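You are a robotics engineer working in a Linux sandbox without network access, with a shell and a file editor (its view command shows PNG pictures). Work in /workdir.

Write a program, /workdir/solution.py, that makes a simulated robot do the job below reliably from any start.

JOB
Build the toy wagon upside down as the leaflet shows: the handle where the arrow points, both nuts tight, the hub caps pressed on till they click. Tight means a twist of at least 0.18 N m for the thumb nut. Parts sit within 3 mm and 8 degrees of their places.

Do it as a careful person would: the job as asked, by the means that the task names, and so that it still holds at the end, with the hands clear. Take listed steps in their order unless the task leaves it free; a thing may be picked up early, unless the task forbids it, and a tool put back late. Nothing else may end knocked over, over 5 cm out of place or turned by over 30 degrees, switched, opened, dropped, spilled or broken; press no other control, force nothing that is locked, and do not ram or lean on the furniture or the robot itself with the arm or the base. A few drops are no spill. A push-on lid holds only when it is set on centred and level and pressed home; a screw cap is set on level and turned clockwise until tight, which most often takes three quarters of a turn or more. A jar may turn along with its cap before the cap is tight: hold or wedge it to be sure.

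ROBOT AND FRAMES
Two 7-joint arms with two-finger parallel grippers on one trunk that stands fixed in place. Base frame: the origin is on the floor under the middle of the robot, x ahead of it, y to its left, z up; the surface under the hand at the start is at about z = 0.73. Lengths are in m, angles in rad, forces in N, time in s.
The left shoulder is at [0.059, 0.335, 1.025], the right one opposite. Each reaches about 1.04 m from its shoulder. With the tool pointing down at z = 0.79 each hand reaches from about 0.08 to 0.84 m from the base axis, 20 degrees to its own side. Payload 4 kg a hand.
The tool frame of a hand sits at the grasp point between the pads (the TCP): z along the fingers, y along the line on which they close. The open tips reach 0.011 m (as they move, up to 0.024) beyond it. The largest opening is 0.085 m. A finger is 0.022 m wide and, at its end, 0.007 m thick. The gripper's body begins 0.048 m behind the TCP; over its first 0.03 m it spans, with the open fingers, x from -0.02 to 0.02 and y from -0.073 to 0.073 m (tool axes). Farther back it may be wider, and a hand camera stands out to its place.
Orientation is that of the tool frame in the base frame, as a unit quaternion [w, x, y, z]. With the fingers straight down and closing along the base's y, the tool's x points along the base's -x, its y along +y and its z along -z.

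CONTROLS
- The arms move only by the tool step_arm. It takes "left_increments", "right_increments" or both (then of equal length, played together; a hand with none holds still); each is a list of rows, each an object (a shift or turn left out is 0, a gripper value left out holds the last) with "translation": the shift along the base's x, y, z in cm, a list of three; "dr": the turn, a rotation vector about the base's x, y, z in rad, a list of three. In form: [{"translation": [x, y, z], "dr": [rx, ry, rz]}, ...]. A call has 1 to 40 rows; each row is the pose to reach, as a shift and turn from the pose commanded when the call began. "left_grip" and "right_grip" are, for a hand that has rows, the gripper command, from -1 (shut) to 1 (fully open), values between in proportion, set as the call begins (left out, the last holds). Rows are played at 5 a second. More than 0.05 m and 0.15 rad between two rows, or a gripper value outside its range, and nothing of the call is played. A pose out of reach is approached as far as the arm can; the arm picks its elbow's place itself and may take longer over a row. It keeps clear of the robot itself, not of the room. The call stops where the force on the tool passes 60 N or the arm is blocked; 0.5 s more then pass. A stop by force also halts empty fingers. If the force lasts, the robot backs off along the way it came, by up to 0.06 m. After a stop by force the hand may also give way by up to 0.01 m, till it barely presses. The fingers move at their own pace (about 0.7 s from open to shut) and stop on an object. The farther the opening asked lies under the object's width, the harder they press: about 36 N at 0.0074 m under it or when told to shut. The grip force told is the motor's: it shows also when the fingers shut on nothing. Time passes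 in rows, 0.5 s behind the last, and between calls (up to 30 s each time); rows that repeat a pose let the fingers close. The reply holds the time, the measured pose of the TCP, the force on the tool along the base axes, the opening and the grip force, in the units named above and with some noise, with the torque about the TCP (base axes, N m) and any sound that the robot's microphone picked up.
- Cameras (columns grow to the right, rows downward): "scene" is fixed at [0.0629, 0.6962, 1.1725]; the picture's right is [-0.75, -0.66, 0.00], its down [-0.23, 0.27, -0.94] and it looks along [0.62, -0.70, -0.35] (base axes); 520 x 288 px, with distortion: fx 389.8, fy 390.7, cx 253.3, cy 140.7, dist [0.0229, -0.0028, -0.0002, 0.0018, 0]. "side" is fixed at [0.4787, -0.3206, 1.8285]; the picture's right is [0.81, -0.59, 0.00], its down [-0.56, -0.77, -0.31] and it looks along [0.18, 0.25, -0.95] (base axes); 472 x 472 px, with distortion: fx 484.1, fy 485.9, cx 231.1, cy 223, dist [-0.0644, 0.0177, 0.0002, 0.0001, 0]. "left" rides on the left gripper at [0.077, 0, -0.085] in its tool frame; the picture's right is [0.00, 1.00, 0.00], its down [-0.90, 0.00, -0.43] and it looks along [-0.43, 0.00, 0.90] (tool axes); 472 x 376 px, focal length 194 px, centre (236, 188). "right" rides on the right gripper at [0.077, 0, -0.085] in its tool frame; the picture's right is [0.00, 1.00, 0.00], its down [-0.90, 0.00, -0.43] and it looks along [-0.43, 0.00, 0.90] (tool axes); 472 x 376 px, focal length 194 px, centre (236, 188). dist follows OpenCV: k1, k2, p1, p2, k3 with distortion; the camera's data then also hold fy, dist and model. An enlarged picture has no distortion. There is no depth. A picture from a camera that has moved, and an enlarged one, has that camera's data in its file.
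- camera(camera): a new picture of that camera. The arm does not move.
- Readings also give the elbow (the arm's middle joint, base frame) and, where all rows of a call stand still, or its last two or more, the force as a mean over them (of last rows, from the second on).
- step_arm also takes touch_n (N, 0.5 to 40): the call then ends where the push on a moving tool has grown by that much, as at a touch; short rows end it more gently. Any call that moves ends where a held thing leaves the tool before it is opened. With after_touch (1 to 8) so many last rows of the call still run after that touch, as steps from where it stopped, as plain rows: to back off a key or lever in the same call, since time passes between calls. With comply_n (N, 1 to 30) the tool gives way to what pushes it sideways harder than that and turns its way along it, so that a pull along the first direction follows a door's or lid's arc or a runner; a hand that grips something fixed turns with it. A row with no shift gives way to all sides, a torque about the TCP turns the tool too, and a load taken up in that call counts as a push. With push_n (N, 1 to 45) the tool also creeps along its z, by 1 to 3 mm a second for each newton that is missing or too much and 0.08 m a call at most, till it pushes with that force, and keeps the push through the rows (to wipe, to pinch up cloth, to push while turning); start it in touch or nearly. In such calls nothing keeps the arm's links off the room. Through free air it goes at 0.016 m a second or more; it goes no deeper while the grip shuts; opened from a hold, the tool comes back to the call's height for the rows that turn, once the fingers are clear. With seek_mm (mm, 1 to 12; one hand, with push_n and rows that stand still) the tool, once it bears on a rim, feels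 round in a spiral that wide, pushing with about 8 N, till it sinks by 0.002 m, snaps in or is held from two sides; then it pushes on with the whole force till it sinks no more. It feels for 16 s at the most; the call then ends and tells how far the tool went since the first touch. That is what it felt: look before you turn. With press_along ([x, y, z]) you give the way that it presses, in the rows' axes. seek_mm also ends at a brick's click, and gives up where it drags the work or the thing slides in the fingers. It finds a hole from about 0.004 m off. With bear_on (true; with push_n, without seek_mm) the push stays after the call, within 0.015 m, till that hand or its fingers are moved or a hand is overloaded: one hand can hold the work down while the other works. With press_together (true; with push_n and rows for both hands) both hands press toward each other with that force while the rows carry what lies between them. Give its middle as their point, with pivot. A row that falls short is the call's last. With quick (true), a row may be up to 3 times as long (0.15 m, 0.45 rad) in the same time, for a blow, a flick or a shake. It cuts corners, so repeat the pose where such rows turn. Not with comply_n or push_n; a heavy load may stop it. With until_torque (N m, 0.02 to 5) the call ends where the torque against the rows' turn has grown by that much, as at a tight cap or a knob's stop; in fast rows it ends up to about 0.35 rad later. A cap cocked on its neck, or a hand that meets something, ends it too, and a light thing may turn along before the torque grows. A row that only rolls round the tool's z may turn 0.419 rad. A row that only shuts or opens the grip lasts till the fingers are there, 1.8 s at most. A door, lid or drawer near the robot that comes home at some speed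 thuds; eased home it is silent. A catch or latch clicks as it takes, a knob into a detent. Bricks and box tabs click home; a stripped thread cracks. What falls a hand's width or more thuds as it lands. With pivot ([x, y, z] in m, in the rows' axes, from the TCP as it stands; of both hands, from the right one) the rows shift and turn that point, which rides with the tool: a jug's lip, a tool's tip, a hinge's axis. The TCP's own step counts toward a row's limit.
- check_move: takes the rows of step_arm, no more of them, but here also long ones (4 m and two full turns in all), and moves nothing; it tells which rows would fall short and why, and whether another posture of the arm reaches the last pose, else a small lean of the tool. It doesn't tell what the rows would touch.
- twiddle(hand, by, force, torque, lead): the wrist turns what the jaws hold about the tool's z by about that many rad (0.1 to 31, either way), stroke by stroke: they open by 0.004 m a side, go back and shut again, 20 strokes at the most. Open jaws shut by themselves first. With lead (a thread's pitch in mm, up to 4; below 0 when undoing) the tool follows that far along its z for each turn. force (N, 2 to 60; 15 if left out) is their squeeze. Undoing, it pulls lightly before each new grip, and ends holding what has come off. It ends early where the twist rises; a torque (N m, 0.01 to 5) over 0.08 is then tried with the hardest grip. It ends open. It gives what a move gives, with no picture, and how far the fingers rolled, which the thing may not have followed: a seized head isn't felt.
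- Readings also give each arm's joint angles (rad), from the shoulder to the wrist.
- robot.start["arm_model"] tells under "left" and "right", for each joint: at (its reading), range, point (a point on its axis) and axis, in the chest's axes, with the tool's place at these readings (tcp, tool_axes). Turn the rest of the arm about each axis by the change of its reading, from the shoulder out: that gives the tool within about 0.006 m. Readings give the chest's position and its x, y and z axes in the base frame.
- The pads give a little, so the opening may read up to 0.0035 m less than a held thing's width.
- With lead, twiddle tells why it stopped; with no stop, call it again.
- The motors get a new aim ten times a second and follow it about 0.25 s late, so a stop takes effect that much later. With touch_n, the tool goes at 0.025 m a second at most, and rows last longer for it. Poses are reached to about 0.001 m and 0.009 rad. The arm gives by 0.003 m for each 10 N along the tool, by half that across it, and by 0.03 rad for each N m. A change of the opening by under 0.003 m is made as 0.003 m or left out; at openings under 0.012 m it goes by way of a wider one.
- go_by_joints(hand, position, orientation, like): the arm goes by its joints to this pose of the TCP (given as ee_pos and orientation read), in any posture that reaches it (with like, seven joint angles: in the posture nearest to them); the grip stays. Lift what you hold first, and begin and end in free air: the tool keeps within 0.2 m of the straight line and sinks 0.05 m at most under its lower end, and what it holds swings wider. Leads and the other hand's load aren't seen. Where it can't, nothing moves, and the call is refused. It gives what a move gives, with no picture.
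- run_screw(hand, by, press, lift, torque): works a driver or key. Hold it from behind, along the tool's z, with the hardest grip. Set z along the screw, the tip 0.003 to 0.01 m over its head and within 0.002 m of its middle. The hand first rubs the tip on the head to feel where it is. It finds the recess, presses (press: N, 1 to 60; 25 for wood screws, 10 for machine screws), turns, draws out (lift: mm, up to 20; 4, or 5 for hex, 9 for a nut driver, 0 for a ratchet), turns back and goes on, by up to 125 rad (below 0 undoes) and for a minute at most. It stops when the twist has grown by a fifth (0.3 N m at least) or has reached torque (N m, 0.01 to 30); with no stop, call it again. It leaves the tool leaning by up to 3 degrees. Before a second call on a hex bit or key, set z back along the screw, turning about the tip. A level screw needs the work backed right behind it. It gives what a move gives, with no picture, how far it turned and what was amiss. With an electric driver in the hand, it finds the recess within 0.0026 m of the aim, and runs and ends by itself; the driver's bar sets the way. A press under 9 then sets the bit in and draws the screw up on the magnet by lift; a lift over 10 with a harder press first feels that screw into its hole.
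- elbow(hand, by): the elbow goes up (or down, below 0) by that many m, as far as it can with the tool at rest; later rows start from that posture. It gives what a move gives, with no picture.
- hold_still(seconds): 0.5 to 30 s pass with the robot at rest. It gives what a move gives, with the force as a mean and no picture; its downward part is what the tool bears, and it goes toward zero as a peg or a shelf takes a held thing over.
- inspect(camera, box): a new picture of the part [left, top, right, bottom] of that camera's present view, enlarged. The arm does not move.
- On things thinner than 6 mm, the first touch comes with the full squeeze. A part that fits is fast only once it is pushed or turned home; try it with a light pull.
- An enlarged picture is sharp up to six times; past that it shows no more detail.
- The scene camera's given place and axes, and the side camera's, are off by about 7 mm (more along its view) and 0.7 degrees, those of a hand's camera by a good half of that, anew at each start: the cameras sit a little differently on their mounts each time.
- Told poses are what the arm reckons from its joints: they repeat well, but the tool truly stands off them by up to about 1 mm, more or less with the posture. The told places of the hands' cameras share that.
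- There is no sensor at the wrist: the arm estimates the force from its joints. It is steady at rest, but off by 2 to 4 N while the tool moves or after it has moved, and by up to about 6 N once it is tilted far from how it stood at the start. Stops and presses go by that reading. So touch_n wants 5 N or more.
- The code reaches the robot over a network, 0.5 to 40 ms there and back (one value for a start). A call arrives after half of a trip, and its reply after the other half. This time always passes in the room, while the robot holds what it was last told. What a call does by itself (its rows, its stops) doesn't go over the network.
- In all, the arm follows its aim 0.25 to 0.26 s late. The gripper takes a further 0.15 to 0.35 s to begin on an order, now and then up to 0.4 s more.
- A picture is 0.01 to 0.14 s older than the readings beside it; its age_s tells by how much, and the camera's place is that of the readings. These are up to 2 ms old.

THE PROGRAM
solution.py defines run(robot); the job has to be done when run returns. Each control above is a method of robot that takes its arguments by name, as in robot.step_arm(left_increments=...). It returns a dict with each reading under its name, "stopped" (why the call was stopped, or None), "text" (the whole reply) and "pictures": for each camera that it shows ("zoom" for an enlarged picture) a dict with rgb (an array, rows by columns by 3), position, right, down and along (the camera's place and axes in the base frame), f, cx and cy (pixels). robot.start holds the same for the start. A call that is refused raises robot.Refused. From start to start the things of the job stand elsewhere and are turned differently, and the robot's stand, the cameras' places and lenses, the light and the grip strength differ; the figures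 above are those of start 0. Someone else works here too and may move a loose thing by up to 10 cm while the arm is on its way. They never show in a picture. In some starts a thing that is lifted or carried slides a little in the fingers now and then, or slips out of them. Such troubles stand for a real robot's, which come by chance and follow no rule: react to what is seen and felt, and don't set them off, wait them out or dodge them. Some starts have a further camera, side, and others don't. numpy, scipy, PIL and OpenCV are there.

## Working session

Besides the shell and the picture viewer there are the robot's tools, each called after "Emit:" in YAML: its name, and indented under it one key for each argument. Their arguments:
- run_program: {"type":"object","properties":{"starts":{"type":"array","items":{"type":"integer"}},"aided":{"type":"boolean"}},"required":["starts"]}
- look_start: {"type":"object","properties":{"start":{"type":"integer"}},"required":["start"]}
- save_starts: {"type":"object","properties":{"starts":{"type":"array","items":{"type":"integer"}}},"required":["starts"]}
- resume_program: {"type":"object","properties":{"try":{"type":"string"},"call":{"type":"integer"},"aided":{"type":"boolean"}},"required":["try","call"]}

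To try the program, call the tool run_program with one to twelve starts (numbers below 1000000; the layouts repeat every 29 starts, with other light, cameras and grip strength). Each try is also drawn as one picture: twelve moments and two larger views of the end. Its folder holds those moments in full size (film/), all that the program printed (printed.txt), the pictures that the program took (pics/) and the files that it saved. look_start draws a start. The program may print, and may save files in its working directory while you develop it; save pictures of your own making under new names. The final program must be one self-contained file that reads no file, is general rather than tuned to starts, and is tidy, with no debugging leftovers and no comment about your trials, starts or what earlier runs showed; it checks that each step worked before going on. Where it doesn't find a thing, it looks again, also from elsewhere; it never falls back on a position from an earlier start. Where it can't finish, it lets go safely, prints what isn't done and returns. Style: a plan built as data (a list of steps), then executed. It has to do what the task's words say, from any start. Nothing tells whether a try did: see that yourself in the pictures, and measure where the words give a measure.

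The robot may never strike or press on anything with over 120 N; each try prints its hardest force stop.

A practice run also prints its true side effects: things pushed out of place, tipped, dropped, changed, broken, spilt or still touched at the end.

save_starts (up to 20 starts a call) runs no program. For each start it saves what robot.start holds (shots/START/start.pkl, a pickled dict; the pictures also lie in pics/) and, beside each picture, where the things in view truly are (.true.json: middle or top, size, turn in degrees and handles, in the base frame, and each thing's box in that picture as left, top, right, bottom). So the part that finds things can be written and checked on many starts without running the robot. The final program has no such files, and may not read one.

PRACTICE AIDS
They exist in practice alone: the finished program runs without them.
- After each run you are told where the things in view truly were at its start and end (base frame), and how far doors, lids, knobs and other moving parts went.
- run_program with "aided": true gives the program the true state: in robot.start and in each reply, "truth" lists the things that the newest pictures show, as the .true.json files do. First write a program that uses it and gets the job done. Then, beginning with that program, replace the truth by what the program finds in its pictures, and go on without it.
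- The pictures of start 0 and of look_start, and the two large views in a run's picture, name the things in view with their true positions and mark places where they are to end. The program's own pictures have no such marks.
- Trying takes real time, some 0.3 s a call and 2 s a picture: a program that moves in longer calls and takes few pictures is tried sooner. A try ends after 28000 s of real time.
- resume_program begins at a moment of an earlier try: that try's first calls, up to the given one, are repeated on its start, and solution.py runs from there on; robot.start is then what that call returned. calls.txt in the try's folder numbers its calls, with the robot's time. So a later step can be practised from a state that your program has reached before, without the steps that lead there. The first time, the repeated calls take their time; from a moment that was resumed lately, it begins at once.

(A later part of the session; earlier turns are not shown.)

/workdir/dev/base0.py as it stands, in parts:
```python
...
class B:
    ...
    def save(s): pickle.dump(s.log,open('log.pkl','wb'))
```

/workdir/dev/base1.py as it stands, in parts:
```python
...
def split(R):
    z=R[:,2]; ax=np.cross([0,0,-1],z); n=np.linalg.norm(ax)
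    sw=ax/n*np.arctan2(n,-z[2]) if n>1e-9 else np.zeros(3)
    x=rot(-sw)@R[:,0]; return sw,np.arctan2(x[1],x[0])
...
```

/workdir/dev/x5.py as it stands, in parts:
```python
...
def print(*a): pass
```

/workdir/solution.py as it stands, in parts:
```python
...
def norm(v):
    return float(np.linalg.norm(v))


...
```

Emit:
run_program:
  starts: [184,185,186,187,188,189,190,191,192,193,194,195]

```text
start 184: the program ran to its end; ended at 1444 s after 665 calls; force stops 0; side effects: none; picture: runs/038_start184/film.png
truly, at the start (base frame, m): wagon bed middle [0.656, -0.041, 0.778], turned -107.0 degrees; axle beam middle [0.595, 0.302, 0.747], turned -83.0 degrees; wagon wheel middle [0.74, 0.319, 0.764], turned 173.0 degrees; wagon wheel middle [0.732, 0.253, 0.764], turned 173.0 degrees; thick washer middle [0.841, -0.182, 0.74], turned -62.0 degrees; axle beam middle [0.587, -0.254, 0.747], turned -85.0 degrees; wagon wheel middle [0.708, -0.203, 0.764], turned 4.0 degrees; wagon wheel middle [0.712, -0.269, 0.764], turned 4.0 degrees; thick washer middle [0.864, -0.226, 0.74], turned -62.0 degrees; wagon handle middle [0.869, 0.158, 0.736], turned 33.0 degrees; hub cap middle [0.635, 0.148, 0.739], turned -60.0 degrees; hub cap middle [0.644, 0.257, 0.739], turned -95.0 degrees; thumb nut middle [0.652, -0.37, 0.737], turned -98.0 degrees; hub cap middle [0.53, -0.167, 0.739], turned -66.0 degrees; hub cap middle [0.649, -0.253, 0.739], turned -70.0 degrees; thumb nut middle [0.792, -0.342, 0.737], turned -119.0 degrees
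truly, at the end (base frame, m): wagon bed middle [0.605, -0.007, 0.778], turned -96.0 degrees; axle beam middle [0.675, -0.014, 0.787], turned -96.0 degrees; wagon wheel middle [0.682, 0.059, 0.787], turned -6.0 degrees; wagon wheel middle [0.543, 0.073, 0.787], turned 174.0 degrees; thick washer middle [0.536, 0.0, 0.802], turned 69.0 degrees; axle beam middle [0.536, 0.0, 0.787], turned -96.0 degrees; wagon wheel middle [0.528, -0.073, 0.787], turned 174.0 degrees; wagon wheel middle [0.668, -0.087, 0.787], turned -5.0 degrees; thick washer middle [0.674, -0.014, 0.814], turned 57.0 degrees; wagon handle middle [0.746, -0.022, 0.806], turned -97.0 degrees; hub cap middle [0.545, 0.092, 0.788], turned 174.0 degrees; hub cap middle [0.684, 0.079, 0.788], turned -6.0 degrees; thumb nut middle [0.536, 0.001, 0.811], turned -33.0 degrees; hub cap middle [0.527, -0.093, 0.788], turned 174.0 degrees; hub cap middle [0.666, -0.106, 0.788], turned 174.0 degrees; thumb nut middle [0.675, -0.014, 0.823], turned -94.0 degrees
The wagon is built.

start 185: the program ran to its end; ended at 1389 s after 644 calls; force stops 0; side effects: none; picture: runs/038_start185/film.png
truly, at the start (base frame, m): wagon bed middle [0.682, -0.03, 0.778], turned -90.0 degrees; axle beam middle [0.541, 0.161, 0.747], turned -105.0 degrees; wagon wheel middle [0.703, 0.209, 0.764], turned -176.0 degrees; wagon wheel middle [0.707, 0.144, 0.764], turned -176.0 degrees; thick washer middle [0.857, -0.075, 0.74], turned -82.0 degrees; axle beam middle [0.524, -0.247, 0.747], turned -100.0 degrees; wagon wheel middle [0.747, -0.185, 0.764], turned 0.0 degrees; wagon wheel middle [0.747, -0.251, 0.764], turned 0.0 degrees; thick washer middle [0.864, -0.124, 0.74], turned -82.0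 degrees; wagon handle middle [0.822, 0.269, 0.736], turned -7.0 degrees; hub cap middle [0.604, 0.149, 0.739], turned -108.0 degrees; hub cap middle [0.673, 0.297, 0.739], turned -83.0 degrees; thumb nut middle [0.583, -0.306, 0.737], turned -110.0 degrees; hub cap middle [0.666, -0.217, 0.739], turned -119.0 degrees; hub cap middle [0.667, -0.175, 0.739], turned -90.0 degrees; thumb nut middle [0.833, -0.369, 0.737], turned -99.0 degrees
truly, at the end (base frame, m): wagon bed middle [0.603, -0.02, 0.778], turned -93.0 degrees; axle beam middle [0.533, -0.016, 0.787], turned -93.0 degrees; wagon wheel middle [0.677, 0.05, 0.787], turned -4.0 degrees; wagon wheel middle [0.536, 0.057, 0.787], turned 177.0 degrees; thick washer middle [0.672, -0.023, 0.814], turned -88.0 degrees; axle beam middle [0.672, -0.023, 0.787], turned -94.0 degrees; wagon wheel middle [0.529, -0.089, 0.787], turned 177.0 degrees; wagon wheel middle [0.668, -0.096, 0.787], turned -3.0 degrees; thick washer middle [0.532, -0.016, 0.802], turned -48.0 degrees; wagon handle middle [0.743, -0.027, 0.806], turned -94.0 degrees; hub cap middle [0.537, 0.077, 0.788], turned -3.0 degrees; hub cap middle [0.678, 0.069, 0.788], turned -4.0 degrees; thumb nut middle [0.533, -0.016, 0.811], turned -53.0 degrees; hub cap middle [0.667, -0.116, 0.788], turned -4.0 degrees; hub cap middle [0.528, -0.109, 0.788], turned 177.0 degrees; thumb nut middle [0.673, -0.024, 0.823], turned -46.0 degrees
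The wagon is built.

start 186: the program ran to its end; ended at 1346 s after 617 calls; force stops 0; side effects: none; picture: runs/038_start186/film.png
truly, at the start (base frame, m): wagon bed middle [0.669, 0.021, 0.778], turned -117.0 degrees; axle beam middle [0.602, 0.283, 0.747], turned -86.0 degrees; wagon wheel middle [0.72, 0.325, 0.764], turned 176.0 degrees; wagon wheel middle [0.716, 0.259, 0.764], turned 176.0 degrees; thick washer middle [0.867, -0.177, 0.74], turned -107.0 degrees; axle beam middle [0.548, -0.273, 0.747], turned -98.0 degrees; wagon wheel middle [0.737, -0.225, 0.764], turned 8.0 degrees; wagon wheel middle [0.747, -0.29, 0.764], turned 8.0 degrees; thick washer middle [0.852, -0.225, 0.74], turned -107.0 degrees; wagon handle middle [0.847, 0.252, 0.736], turned 28.0 degrees; hub cap middle [0.697, 0.179, 0.739], turned -124.0 degrees; hub cap middle [0.539, 0.201, 0.739], turned -113.0 degrees; thumb nut middle [0.627, -0.361, 0.737], turned -104.0 degrees; hub cap middle [0.581, -0.158, 0.739], turned -125.0 degrees; hub cap middle [0.52, -0.172, 0.739], turned -106.0 degrees; thumb nut middle [0.682, -0.382, 0.737], turned -57.0 degrees
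truly, at the end (base frame, m): wagon bed middle [0.608, -0.004, 0.778], turned -94.0 degrees; axle beam middle [0.538, 0.0, 0.787], turned -94.0 degrees; wagon wheel middle [0.683, 0.064, 0.787], turned 176.0 degrees; wagon wheel middle [0.543, 0.073, 0.787], turned 176.0 degrees; thick washer middle [0.539, 0.001, 0.802], turned -49.0 degrees; axle beam middle [0.678, -0.009, 0.787], turned -94.0 degrees; wagon wheel middle [0.533, -0.073, 0.787], turned 176.0 degrees; wagon wheel middle [0.673, -0.082, 0.787], turned -3.0 degrees; thick washer middle [0.678, -0.009, 0.814], turned -68.0 degrees; wagon handle middle [0.749, -0.013, 0.806], turned -93.0 degrees; hub cap middle [0.684, 0.084, 0.788], turned -4.0 degrees; hub cap middle [0.545, 0.093, 0.788], turned -4.0 degrees; thumb nut middle [0.538, 0.001, 0.811], turned -31.0 degrees; hub cap middle [0.532, -0.093, 0.788], turned -4.0 degrees; hub cap middle [0.672, -0.102, 0.788], turned -4.0 degrees; thumb nut middle [0.678, -0.009, 0.823], turned -41.0 degrees
Trouble with the rear beam: the beam is not where it was seen.
The wagon is built.

start 187: the program ran to its end; ended at 1414 s after 659 calls; force stops 0; side effects: none; picture: runs/038_start187/film.png
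truly, at the start (base frame, m): wagon bed middle [0.647, -0.026, 0.778], turned -120.0 degrees; axle beam middle [0.58, 0.264, 0.747], turned -101.0 degrees; wagon wheel middle [0.744, 0.205, 0.764], turned 174.0 degrees; wagon wheel middle [0.737, 0.14, 0.764], turned 174.0 degrees; thick washer middle [0.879, -0.209, 0.74], turned -103.0 degrees; axle beam middle [0.563, -0.268, 0.747], turned -104.0 degrees; wagon wheel middle [0.72, -0.204, 0.764], turned -4.0 degrees; wagon wheel middle [0.715, -0.27, 0.764], turned -4.0 degrees; thick washer middle [0.868, -0.257, 0.74], turned -103.0 degrees; wagon handle middle [0.891, 0.133, 0.736], turned -20.0 degrees; hub cap middle [0.646, 0.207, 0.739], turned -62.0 degrees; hub cap middle [0.606, 0.158, 0.739], turned -121.0 degrees; thumb nut middle [0.624, -0.346, 0.737], turned -81.0 degrees; hub cap middle [0.579, -0.164, 0.739], turned -102.0 degrees; hub cap middle [0.637, -0.288, 0.739], turned -97.0 degrees; thumb nut middle [0.733, -0.38, 0.737], turned -68.0 degrees
truly, at the end (base frame, m): wagon bed middle [0.602, -0.026, 0.778], turned -95.0 degrees; axle beam middle [0.672, -0.033, 0.787], turned -95.0 degrees; wagon wheel middle [0.678, 0.04, 0.787], turned -5.0 degrees; wagon wheel middle [0.54, 0.053, 0.787], turned 174.0 degrees; thick washer middle [0.533, -0.02, 0.802], turned -51.0 degrees; axle beam middle [0.533, -0.019, 0.787], turned -96.0 degrees; wagon wheel middle [0.525, -0.092, 0.787], turned 174.0 degrees; wagon wheel middle [0.666, -0.106, 0.787], turned -4.0 degrees; thick washer middle [0.672, -0.032, 0.814], turned -67.0 degrees; wagon handle middle [0.743, -0.04, 0.806], turned -96.0 degrees; hub cap middle [0.68, 0.06, 0.788], turned 175.0 degrees; hub cap middle [0.542, 0.073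, 0.788], turned -6.0 degrees; thumb nut middle [0.533, -0.02, 0.811], turned -16.0 degrees; hub cap middle [0.524, -0.112, 0.788], turned -6.0 degrees; hub cap middle [0.664, -0.126, 0.788], turned -5.0 degrees; thumb nut middle [0.672, -0.033, 0.823], turned -122.0 degrees
Trouble with the front nut: the nut slipped out of the fingers.
The wagon is built.

start 188: the program ran to its end; ended at 1489 s after 705 calls; force stops 0; side effects: none; picture: runs/038_start188/film.png
truly, at the start (base frame, m): wagon bed middle [0.644, -0.009, 0.778], turned -57.0 degrees; axle beam middle [0.535, 0.269, 0.747], turned -101.0 degrees; wagon wheel middle [0.72, 0.213, 0.764], turned -174.0 degrees; wagon wheel middle [0.727, 0.148, 0.764], turned -174.0 degrees; thick washer middle [0.85, -0.153, 0.74], turned -75.0 degrees; axle beam middle [0.571, -0.23, 0.747], turned -95.0 degrees; wagon wheel middle [0.733, -0.222, 0.764], turned 2.0 degrees; wagon wheel middle [0.735, -0.288, 0.764], turned 2.0 degrees; thick washer middle [0.863, -0.201, 0.74], turned -75.0 degrees; wagon handle middle [0.829, 0.28, 0.736], turned 3.0 degrees; hub cap middle [0.622, 0.227, 0.739], turned -122.0 degrees; hub cap middle [0.68, 0.307, 0.739], turned -73.0 degrees; thumb nut middle [0.576, -0.379, 0.737], turned -79.0 degrees; hub cap middle [0.663, -0.191, 0.739], turned -69.0 degrees; hub cap middle [0.624, -0.301, 0.739], turned -104.0 degrees; thumb nut middle [0.651, -0.406, 0.737], turned -113.0 degrees
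truly, at the end (base frame, m): wagon bed middle [0.605, -0.01, 0.778], turned -86.0 degrees; axle beam middle [0.535, -0.015, 0.787], turned -86.0 degrees; wagon wheel middle [0.67, 0.068, 0.787], turned 3.0 degrees; wagon wheel middle [0.53, 0.058, 0.787], turned -176.0 degrees; thick washer middle [0.674, -0.005, 0.814], turned 57.0 degrees; axle beam middle [0.675, -0.005, 0.787], turned -87.0 degrees; wagon wheel middle [0.54, -0.088, 0.787], turned -176.0 degrees; wagon wheel middle [0.679, -0.078, 0.787], turned 4.0 degrees; thick washer middle [0.536, -0.015, 0.802], turned 67.0 degrees; wagon handle middle [0.746, 0.0, 0.806], turned -86.0 degrees; hub cap middle [0.529, 0.078, 0.788], turned 4.0 degrees; hub cap middle [0.669, 0.088, 0.788], turned -177.0 degrees; thumb nut middle [0.535, -0.014, 0.811], turned -4.0 degrees; hub cap middle [0.541, -0.108, 0.788], turned -176.0 degrees; hub cap middle [0.68, -0.098, 0.788], turned 3.0 degrees; thumb nut middle [0.675, -0.005, 0.823], turned -101.0 degrees
Trouble with the rear beam: the beam is not where it was seen.
The wagon is built.

start 189: the program ran to its end; ended at 1454 s after 682 calls; force stops 0; side effects: none; picture: runs/038_start189/film.png
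truly, at the start (base frame, m): wagon bed middle [0.713, -0.02, 0.778], turned -91.0 degrees; axle beam middle [0.558, 0.258, 0.747], turned -123.0 degrees; wagon wheel middle [0.733, 0.28, 0.764], turned 173.0 degrees; wagon wheel middle [0.726, 0.215, 0.764], turned 173.0 degrees; thick washer middle [0.832, -0.153, 0.74], turned -86.0 degrees; axle beam middle [0.575, -0.292, 0.747], turned -85.0 degrees; wagon wheel middle [0.739, -0.153, 0.764], turned -18.0 degrees; wagon wheel middle [0.719, -0.216, 0.764], turned -18.0 degrees; thick washer middle [0.835, -0.202, 0.74], turned -86.0 degrees; wagon handle middle [0.824, 0.215, 0.736], turned 0.0 degrees; hub cap middle [0.603, 0.146, 0.739], turned -52.0 degrees; hub cap middle [0.654, 0.292, 0.739], turned -101.0 degrees; thumb nut middle [0.737, -0.281, 0.737], turned -92.0 degrees; hub cap middle [0.559, -0.073, 0.739], turned -63.0 degrees; hub cap middle [0.631, -0.176, 0.739], turned -65.0 degrees; thumb nut middle [0.711, -0.359, 0.737], turned -85.0 degrees
truly, at the end (base frame, m): wagon bed middle [0.606, -0.019, 0.778], turned -95.0 degrees; axle beam middle [0.676, -0.025, 0.787], turned -95.0 degrees; wagon wheel middle [0.682, 0.048, 0.787], turned -5.0 degrees; wagon wheel middle [0.543, 0.06, 0.787], turned 175.0 degrees; thick washer middle [0.537, -0.013, 0.802], turned -55.0 degrees; axle beam middle [0.537, -0.013, 0.787], turned -95.0 degrees; wagon wheel middle [0.669, -0.098, 0.787], turned 175.0 degrees; wagon wheel middle [0.531, -0.086, 0.787], turned 175.0 degrees; thick washer middle [0.676, -0.024, 0.814], turned -61.0 degrees; wagon handle middle [0.747, -0.031, 0.806], turned -95.0 degrees; hub cap middle [0.545, 0.08, 0.788], turned 175.0 degrees; hub cap middle [0.684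, 0.067, 0.788], turned -5.0 degrees; thumb nut middle [0.537, -0.012, 0.811], turned -68.0 degrees; hub cap middle [0.668, -0.118, 0.788], turned 175.0 degrees; hub cap middle [0.529, -0.106, 0.788], turned 175.0 degrees; thumb nut middle [0.676, -0.025, 0.823], turned -78.0 degrees
Trouble with the rear left cap: the cap is not where it was seen.
The wagon is built.

start 190: the program ran to its end; ended at 1378 s after 641 calls; force stops 0; side effects: none; picture: runs/038_start190/film.png
truly, at the start (base frame, m): wagon bed middle [0.648, -0.036, 0.778], turned -57.0 degrees; axle beam middle [0.541, 0.284, 0.747], turned -98.0 degrees; wagon wheel middle [0.741, 0.229, 0.764], turned 177.0 degrees; wagon wheel middle [0.738, 0.163, 0.764], turned 177.0 degrees; thick washer middle [0.837, -0.123, 0.74], turned -84.0 degrees; axle beam middle [0.532, -0.233, 0.747], turned -76.0 degrees; wagon wheel middle [0.735, -0.222, 0.764], turned -23.0 degrees; wagon wheel middle [0.709, -0.283, 0.764], turned -23.0 degrees; thick washer middle [0.842, -0.172, 0.74], turned -84.0 degrees; wagon handle middle [0.828, 0.21, 0.736], turned -3.0 degrees; hub cap middle [0.6, 0.139, 0.739], turned -57.0 degrees; hub cap middle [0.665, 0.152, 0.739], turned -78.0 degrees; thumb nut middle [0.552, -0.373, 0.737], turned -65.0 degrees; hub cap middle [0.613, -0.226, 0.739], turned -99.0 degrees; hub cap middle [0.622, -0.305, 0.739], turned -96.0 degrees; thumb nut middle [0.711, -0.365, 0.737], turned -107.0 degrees
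truly, at the end (base frame, m): wagon bed middle [0.605, -0.014, 0.778], turned -86.0 degrees; axle beam middle [0.675, -0.008, 0.787], turned -85.0 degrees; wagon wheel middle [0.669, 0.065, 0.787], turned 5.0 degrees; wagon wheel middle [0.529, 0.054, 0.787], turned -176.0 degrees; thick washer middle [0.674, -0.008, 0.814], turned -57.0 degrees; axle beam middle [0.535, -0.019, 0.787], turned -86.0 degrees; wagon wheel middle [0.541, -0.092, 0.787], turned -176.0 degrees; wagon wheel middle [0.681, -0.081, 0.787], turned 5.0 degrees; thick washer middle [0.536, -0.019, 0.802], turned -59.0 degrees; wagon handle middle [0.745, -0.002, 0.806], turned -86.0 degrees; hub cap middle [0.528, 0.074, 0.788], turned -176.0 degrees; hub cap middle [0.667, 0.085, 0.788], turned -175.0 degrees; thumb nut middle [0.535, -0.019, 0.811], turned 15.0 degrees; hub cap middle [0.542, -0.112, 0.788], turned 4.0 degrees; hub cap middle [0.683, -0.101, 0.788], turned 5.0 degrees; thumb nut middle [0.675, -0.008, 0.823], turned -89.0 degrees
The wagon is built.

start 191: the program ran to its end; ended at 1392 s after 643 calls; force stops 0; side effects: none; picture: runs/038_start191/film.png
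truly, at the start (base frame, m): wagon bed middle [0.654, 0.01, 0.778], turned -69.0 degrees; axle beam middle [0.604, 0.203, 0.747], turned -91.0 degrees; wagon wheel middle [0.736, 0.229, 0.764], turned 175.0 degrees; wagon wheel middle [0.73, 0.164, 0.764], turned 175.0 degrees; thick washer middle [0.823, -0.119, 0.74], turned -79.0 degrees; axle beam middle [0.557, -0.24, 0.747], turned -68.0 degrees; wagon wheel middle [0.724, -0.176, 0.764], turned 15.0 degrees; wagon wheel middle [0.741, -0.24, 0.764], turned 15.0 degrees; thick washer middle [0.833, -0.168, 0.74], turned -79.0 degrees; wagon handle middle [0.839, 0.265, 0.736], turned 12.0 degrees; hub cap middle [0.564, 0.166, 0.739], turned -92.0 degrees; hub cap middle [0.551, 0.218, 0.739], turned -66.0 degrees; thumb nut middle [0.596, -0.361, 0.737], turned -63.0 degrees; hub cap middle [0.66, -0.19, 0.739], turned -70.0 degrees; hub cap middle [0.649, -0.287, 0.739], turned -94.0 degrees; thumb nut middle [0.673, -0.35, 0.737], turned -61.0 degrees
truly, at the end (base frame, m): wagon bed middle [0.604, -0.011, 0.778], turned -85.0 degrees; axle beam middle [0.535, -0.017, 0.787], turned -86.0 degrees; wagon wheel middle [0.667, 0.067, 0.787], turned 5.0 degrees; wagon wheel middle [0.529, 0.056, 0.787], turned -176.0 degrees; thick washer middle [0.535, -0.016, 0.802], turned -57.0 degrees; axle beam middle [0.674, -0.005, 0.787], turned -85.0 degrees; wagon wheel middle [0.54, -0.09, 0.787], turned 4.0 degrees; wagon wheel middle [0.681, -0.078, 0.787], turned -174.0 degrees; thick washer middle [0.674, -0.005, 0.814], turned -52.0 degrees; wagon handle middle [0.745, 0.002, 0.806], turned -84.0 degrees; hub cap middle [0.528, 0.076, 0.788], turned -176.0 degrees; hub cap middle [0.665, 0.087, 0.788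], turned -175.0 degrees; thumb nut middle [0.535, -0.017, 0.811], turned 15.0 degrees; hub cap middle [0.542, -0.11, 0.788], turned -176.0 degrees; hub cap middle [0.683, -0.098, 0.788], turned 5.0 degrees; thumb nut middle [0.674, -0.005, 0.823], turned -41.0 degrees
The wagon is built.

start 192: the program ran to its end; ended at 1402 s after 662 calls; force stops 0; side effects: none; picture: runs/038_start192/film.png
truly, at the start (base frame, m): wagon bed middle [0.713, 0.02, 0.778], turned -80.0 degrees; axle beam middle [0.533, 0.211, 0.747], turned -94.0 degrees; wagon wheel middle [0.737, 0.323, 0.764], turned 177.0 degrees; wagon wheel middle [0.735, 0.257, 0.764], turned 177.0 degrees; thick washer middle [0.821, -0.192, 0.74], turned -83.0 degrees; axle beam middle [0.575, -0.213, 0.747], turned -83.0 degrees; wagon wheel middle [0.713, -0.2, 0.764], turned 13.0 degrees; wagon wheel middle [0.728, -0.264, 0.764], turned 13.0 degrees; thick washer middle [0.827, -0.242, 0.74], turned -83.0 degrees; wagon handle middle [0.83, 0.277, 0.736], turned -4.0 degrees; hub cap middle [0.648, 0.139, 0.739], turned -101.0 degrees; hub cap middle [0.653, 0.229, 0.739], turned -87.0 degrees; thumb nut middle [0.583, -0.36, 0.737], turned -122.0 degrees; hub cap middle [0.632, -0.128, 0.739], turned -68.0 degrees; hub cap middle [0.653, -0.294, 0.739], turned -126.0 degrees; thumb nut middle [0.772, -0.353, 0.737], turned -88.0 degrees
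truly, at the end (base frame, m): wagon bed middle [0.605, -0.013, 0.778], turned -86.0 degrees; axle beam middle [0.675, -0.008, 0.787], turned -86.0 degrees; wagon wheel middle [0.67, 0.065, 0.787], turned -176.0 degrees; wagon wheel middle [0.53, 0.055, 0.787], turned -177.0 degrees; thick washer middle [0.535, -0.018, 0.802], turned -41.0 degrees; axle beam middle [0.535, -0.018, 0.787], turned -86.0 degrees; wagon wheel middle [0.54, -0.091, 0.787], turned 4.0 degrees; wagon wheel middle [0.68, -0.081, 0.787], turned 4.0 degrees; thick washer middle [0.675, -0.007, 0.814], turned -53.0 degrees; wagon handle middle [0.746, -0.003, 0.806], turned -86.0 degrees; hub cap middle [0.529, 0.075, 0.788], turned 0.0 degrees; hub cap middle [0.668, 0.085, 0.788], turned -166.0 degrees; thumb nut middle [0.535, -0.017, 0.811], turned -48.0 degrees; hub cap middle [0.681, -0.101, 0.788], turned -176.0 degrees; hub cap middle [0.541, -0.11, 0.788], turned 4.0 degrees; thumb nut middle [0.675, -0.008, 0.823], turned -63.0 degrees
The wagon is built.

start 193: the program ran to its end; ended at 1418 s after 668 calls; force stops 0; side effects: none; picture: runs/038_start193/film.png
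truly, at the start (base frame, m): wagon bed middle [0.669, -0.047, 0.778], turned -65.0 degrees; axle beam middle [0.595, 0.304, 0.747], turned -82.0 degrees; wagon wheel middle [0.737, 0.184, 0.764], turned 158.0 degrees; wagon wheel middle [0.712, 0.123, 0.764], turned 158.0 degrees; thick washer middle [0.828, -0.211, 0.74], turned -93.0 degrees; axle beam middle [0.526, -0.283, 0.747], turned -103.0 degrees; wagon wheel middle [0.755, -0.192, 0.764], turned 0.0 degrees; wagon wheel middle [0.755, -0.258, 0.764], turned 0.0 degrees; thick washer middle [0.825, -0.261, 0.74], turned -93.0 degrees; wagon handle middle [0.821, 0.228, 0.736], turned 1.0 degrees; hub cap middle [0.526, 0.123, 0.739], turned -71.0 degrees; hub cap middle [0.689, 0.276, 0.739], turned -74.0 degrees; thumb nut middle [0.671, -0.379, 0.737], turned -81.0 degrees; hub cap middle [0.696, -0.228, 0.739], turned -71.0 degrees; hub cap middle [0.655, -0.278, 0.739], turned -76.0 degrees; thumb nut middle [0.781, -0.377, 0.737], turned -87.0 degrees
truly, at the end (base frame, m): wagon bed middle [0.604, -0.024, 0.778], turned -88.0 degrees; axle beam middle [0.535, -0.028, 0.787], turned -88.0 degrees; wagon wheel middle [0.671, 0.052, 0.787], turned 3.0 degrees; wagon wheel middle [0.532, 0.045, 0.787], turned -178.0 degrees; thick washer middle [0.535, -0.027, 0.802], turned -42.0 degrees; axle beam middle [0.674, -0.022, 0.787], turned -88.0 degrees; wagon wheel middle [0.538, -0.101, 0.787], turned -178.0 degrees; wagon wheel middle [0.677, -0.095, 0.787], turned 2.0 degrees; thick washer middle [0.674, -0.021, 0.814], turned -98.0 degrees; wagon handle middle [0.746, -0.019, 0.806], turned -88.0 degrees; hub cap middle [0.531, 0.065, 0.788], turned -178.0 degrees; hub cap middle [0.67,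 0.071, 0.788], turned -177.0 degrees; thumb nut middle [0.534, -0.027, 0.811], turned -3.0 degrees; hub cap middle [0.538, -0.121, 0.788], turned -178.0 degrees; hub cap middle [0.678, -0.115, 0.788], turned -178.0 degrees; thumb nut middle [0.674, -0.022, 0.823], turned -68.0 degrees
Trouble with the rear beam: the beam is not where it was seen.
The wagon is built.

start 194: the program ran to its end; ended at 1493 s after 703 calls; force stops 0; side effects: none; picture: runs/038_start194/film.png
truly, at the start (base frame, m): wagon bed middle [0.688, -0.03, 0.778], turned -114.0 degrees; axle beam middle [0.564, 0.253, 0.747], turned -109.0 degrees; wagon wheel middle [0.74, 0.239, 0.764], turned 163.0 degrees; wagon wheel middle [0.721, 0.176, 0.764], turned 163.0 degrees; thick washer middle [0.816, -0.205, 0.74], turned -81.0 degrees; axle beam middle [0.543, -0.227, 0.747], turned -104.0 degrees; wagon wheel middle [0.704, -0.199, 0.764], turned 14.0 degrees; wagon wheel middle [0.719, -0.263, 0.764], turned 14.0 degrees; thick washer middle [0.824, -0.254, 0.74], turned -81.0 degrees; wagon handle middle [0.826, 0.228, 0.736], turned -4.0 degrees; hub cap middle [0.692, 0.105, 0.739], turned -82.0 degrees; hub cap middle [0.651, 0.204, 0.739], turned -96.0 degrees; thumb nut middle [0.781, -0.397, 0.737], turned -90.0 degrees; hub cap middle [0.617, -0.169, 0.739], turned -95.0 degrees; hub cap middle [0.609, -0.301, 0.739], turned -84.0 degrees; thumb nut middle [0.805, -0.333, 0.737], turned -123.0 degrees
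truly, at the end (base frame, m): wagon bed middle [0.603, -0.023, 0.778], turned -96.0 degrees; axle beam middle [0.672, -0.03, 0.787], turned -96.0 degrees; wagon wheel middle [0.68, 0.042, 0.787], turned -6.0 degrees; wagon wheel middle [0.541, 0.057, 0.787], turned 174.0 degrees; thick washer middle [0.533, -0.015, 0.802], turned 57.0 degrees; axle beam middle [0.533, -0.015, 0.787], turned -96.0 degrees; wagon wheel middle [0.526, -0.088, 0.787], turned -6.0 degrees; wagon wheel middle [0.664, -0.103, 0.787], turned -6.0 degrees; thick washer middle [0.672, -0.03, 0.814], turned -62.0 degrees; wagon handle middle [0.743, -0.037, 0.806], turned -96.0 degrees; hub cap middle [0.543, 0.077, 0.788], turned 174.0 degrees; hub cap middle [0.682, 0.062, 0.788], turned -6.0 degrees; thumb nut middle [0.533, -0.015, 0.811], turned -1.0 degrees; hub cap middle [0.524, -0.108, 0.788], turned -6.0 degrees; hub cap middle [0.662, -0.123, 0.788], turned 174.0 degrees; thumb nut middle [0.672, -0.03, 0.823], turned -74.0 degrees
Trouble with the front nut: the nut is not where it was seen.
The wagon is built.

start 195: the program ran to its end; ended at 1429 s after 671 calls; force stops 0; side effects: none; picture: runs/038_start195/film.png
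truly, at the start (base frame, m): wagon bed middle [0.712, -0.025, 0.778], turned -111.0 degrees; axle beam middle [0.566, 0.256, 0.747], turned -93.0 degrees; wagon wheel middle [0.732, 0.291, 0.764], turned 160.0 degrees; wagon wheel middle [0.71, 0.229, 0.764], turned 160.0 degrees; thick washer middle [0.851, -0.177, 0.74], turned -116.0 degrees; axle beam middle [0.581, -0.235, 0.747], turned -80.0 degrees; wagon wheel middle [0.72, -0.194, 0.764], turned 7.0 degrees; wagon wheel middle [0.728, -0.26, 0.764], turned 7.0 degrees; thick washer middle [0.829, -0.222, 0.74], turned -116.0 degrees; wagon handle middle [0.915, 0.182, 0.736], turned -14.0 degrees; hub cap middle [0.689, 0.162, 0.739], turned -106.0 degrees; hub cap middle [0.57, 0.146, 0.739], turned -77.0 degrees; thumb nut middle [0.603, -0.347, 0.737], turned -103.0 degrees; hub cap middle [0.651, -0.204, 0.739], turned -76.0 degrees; hub cap middle [0.517, -0.164, 0.739], turned -73.0 degrees; thumb nut middle [0.742, -0.326, 0.737], turned -76.0 degrees
truly, at the end (base frame, m): wagon bed middle [0.603, -0.03, 0.778], turned -95.0 degrees; axle beam middle [0.672, -0.036, 0.787], turned -95.0 degrees; wagon wheel middle [0.679, 0.037, 0.787], turned -5.0 degrees; wagon wheel middle [0.539, 0.049, 0.787], turned 175.0 degrees; thick washer middle [0.533, -0.024, 0.802], turned -53.0 degrees; axle beam middle [0.533, -0.024, 0.787], turned -95.0 degrees; wagon wheel middle [0.527, -0.096, 0.787], turned -5.0 degrees; wagon wheel middle [0.666, -0.108, 0.787], turned -5.0 degrees; thick washer middle [0.672, -0.035, 0.814], turned -70.0 degrees; wagon handle middle [0.743, -0.042, 0.806], turned -95.0 degrees; hub cap middle [0.68, 0.057, 0.788], turned -5.0 degrees; hub cap middle [0.541, 0.069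, 0.788], turned 175.0 degrees; thumb nut middle [0.533, -0.024, 0.811], turned -33.0 degrees; hub cap middle [0.665, -0.128, 0.788], turned 175.0 degrees; hub cap middle [0.525, -0.116, 0.788], turned -5.0 degrees; thumb nut middle [0.673, -0.036, 0.823], turned -18.0 degrees
Trouble with the front handle: the handle is not where it was seen.
The wagon is built.
```

```bash
cd /workdir && cp solution.py solution_038.bak && cmp solution.py runs/038_start184/solution.py && python - <<'E'
import numpy as np, glob
from PIL import Image
# bed x,y,yaw | handle x,y,yaw | four caps x,y | four wheels x,y   (mm, from the reply)
D={184:"605 -7 -96 746 -22 -97 545 92 684 79 527 -93 666 -106 682 59 543 73 528 -73 668 -87",
185:"603 -20 -93 743 -27 -94 537 77 678 69 667 -116 528 -109 677 50 536 57 529 -89 668 -96",
186:"608 -4 -94 749 -13 -93 684 84 545 93 532 -93 672 -102 683 64 543 73 533 -73 673 -82",
187:"602 -26 -95 743 -40 -96 680 60 542 73 524 -112 664 -126 678 40 540 53 525 -92 666 -106",
188:"605 -10 -86 746 0 -86 529 78 669 88 541 -108 680 -98 670 68 530 58 540 -88 679 -78",
189:"606 -19 -95 747 -31 -95 545 80 684 67 668 -118 529 -106 682 48 543 60 669 -98 531 -86",
190:"605 -14 -86 745 -2 -86 528 74 667 85 542 -112 683 -101 669 65 529 54 541 -92 681 -81",
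191:"604 -11 -85 745 2 -84 528 76 665 87 542 -110 683 -98 667 67 529 56 540 -90 681 -78",
192:"605 -13 -86 746 -3 -86 529 75 668 85 681 -101 541 -110 670 65 530 55 540 -91 680 -81",
193:"604 -24 -88 746 -19 -88 531 65 670 71 538 -121 678 -115 671 52 532 45 538 -101 677 -95",
194:"603 -23 -96 743 -37 -96 543 77 682 62 524 -108 662 -123 680 42 541 57 526 -88 664 -103",
195:"603 -30 -95 743 -42 -95 680 57 541 69 665 -128 525 -116 679 37 539 49 527 -96 666 -108"}
for s,t in D.items():
    v=np.array(t.split(),float); a=np.radians(v[2]+90); R=np.array([[np.cos(a),-np.sin(a)],[np.sin(a),np.cos(a)]]); L=lambda p:(p.reshape(-1,2)-v[:2])@R
    n=lambda d:np.linalg.norm(d,axis=1).max()
    print(s,'handle %.1f mm %+.0f deg, caps %.1f, wheels %.1f'%(n(L(v[3:5])-(141.5,0)),v[5]-v[2],n(abs(L(v[6:14]))-(70,93)),n(abs(L(v[14:]))-(70,73.3))))
F=sorted(glob.glob('runs/038_start192/pics/*_zoom.png'))[-4:]
I=[Image.open(f).convert('RGB').resize((400,319)) for f in F]; S=Image.new('RGB',(1600,319))
for k,i in enumerate(I): S.paste(i,(400*k,0))
S.save('/tmp/b.png')
E
grep -n -i -E "truth|aided|debug|pickle|open\(|TODO|sleep|trial|print\(" solution.py
```

```text
184 handle 0.3 mm -1 deg, caps 1.6, wheels 1.1
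185 handle 1.4 mm -1 deg, caps 1.2, wheels 1.4
186 handle 0.9 mm +1 deg, caps 1.2, wheels 1.0
187 handle 1.7 mm -1 deg, caps 1.6, wheels 1.4
188 handle 0.2 mm +0 deg, caps 1.3, wheels 1.0
189 handle 0.3 mm +0 deg, caps 1.0, wheels 1.1
190 handle 2.4 mm +0 deg, caps 1.9, wheels 1.6
191 handle 0.7 mm +1 deg, caps 1.9, wheels 1.2
192 handle 0.2 mm +0 deg, caps 0.9, wheels 0.3
193 handle 0.6 mm +0 deg, caps 1.8, wheels 1.9
194 handle 1.1 mm +0 deg, caps 0.9, wheels 1.0
195 handle 1.0 mm +0 deg, caps 1.0, wheels 1.2
1433:        trial = fit_shape([view], kind.edges, pose, own_spread(kind, spread, axes), reach)
1434:        fit = trial if fit is None or trial.support > fit.support + 0.22 else fit
1953:            print(f'Trouble with the {step}: {trouble}.')
1971:    print(f"Not done: {', '.join(undone)}." if undone else 'The wagon is built.')
```

View /tmp/b.png

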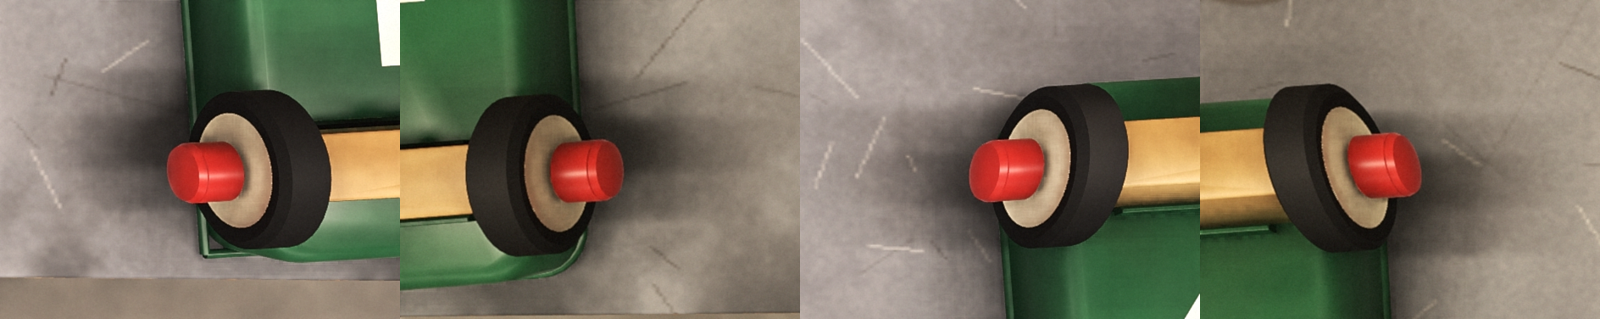

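View /workdir/runs/038_start192/film.png

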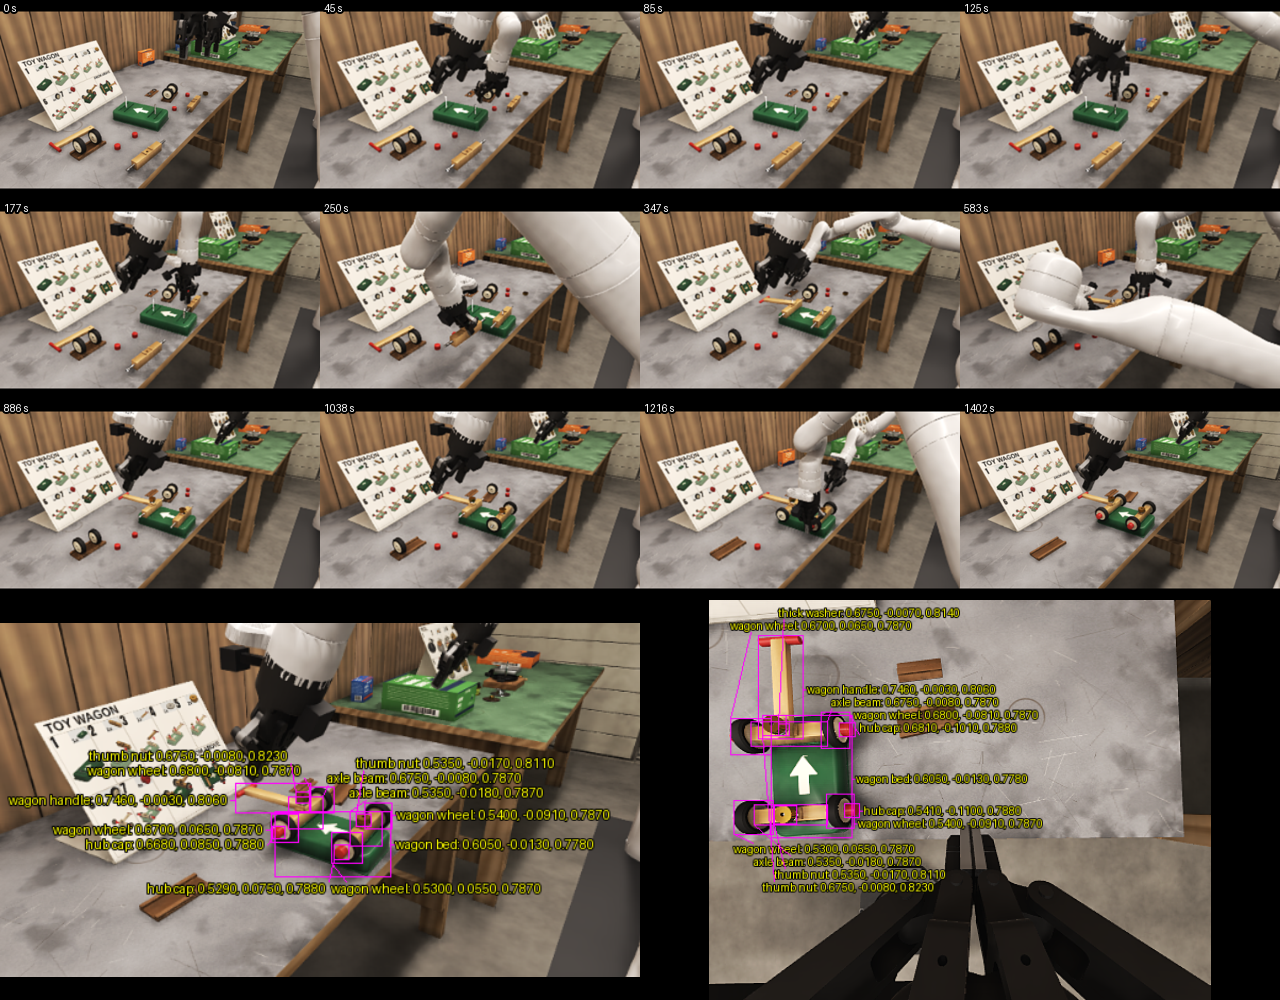

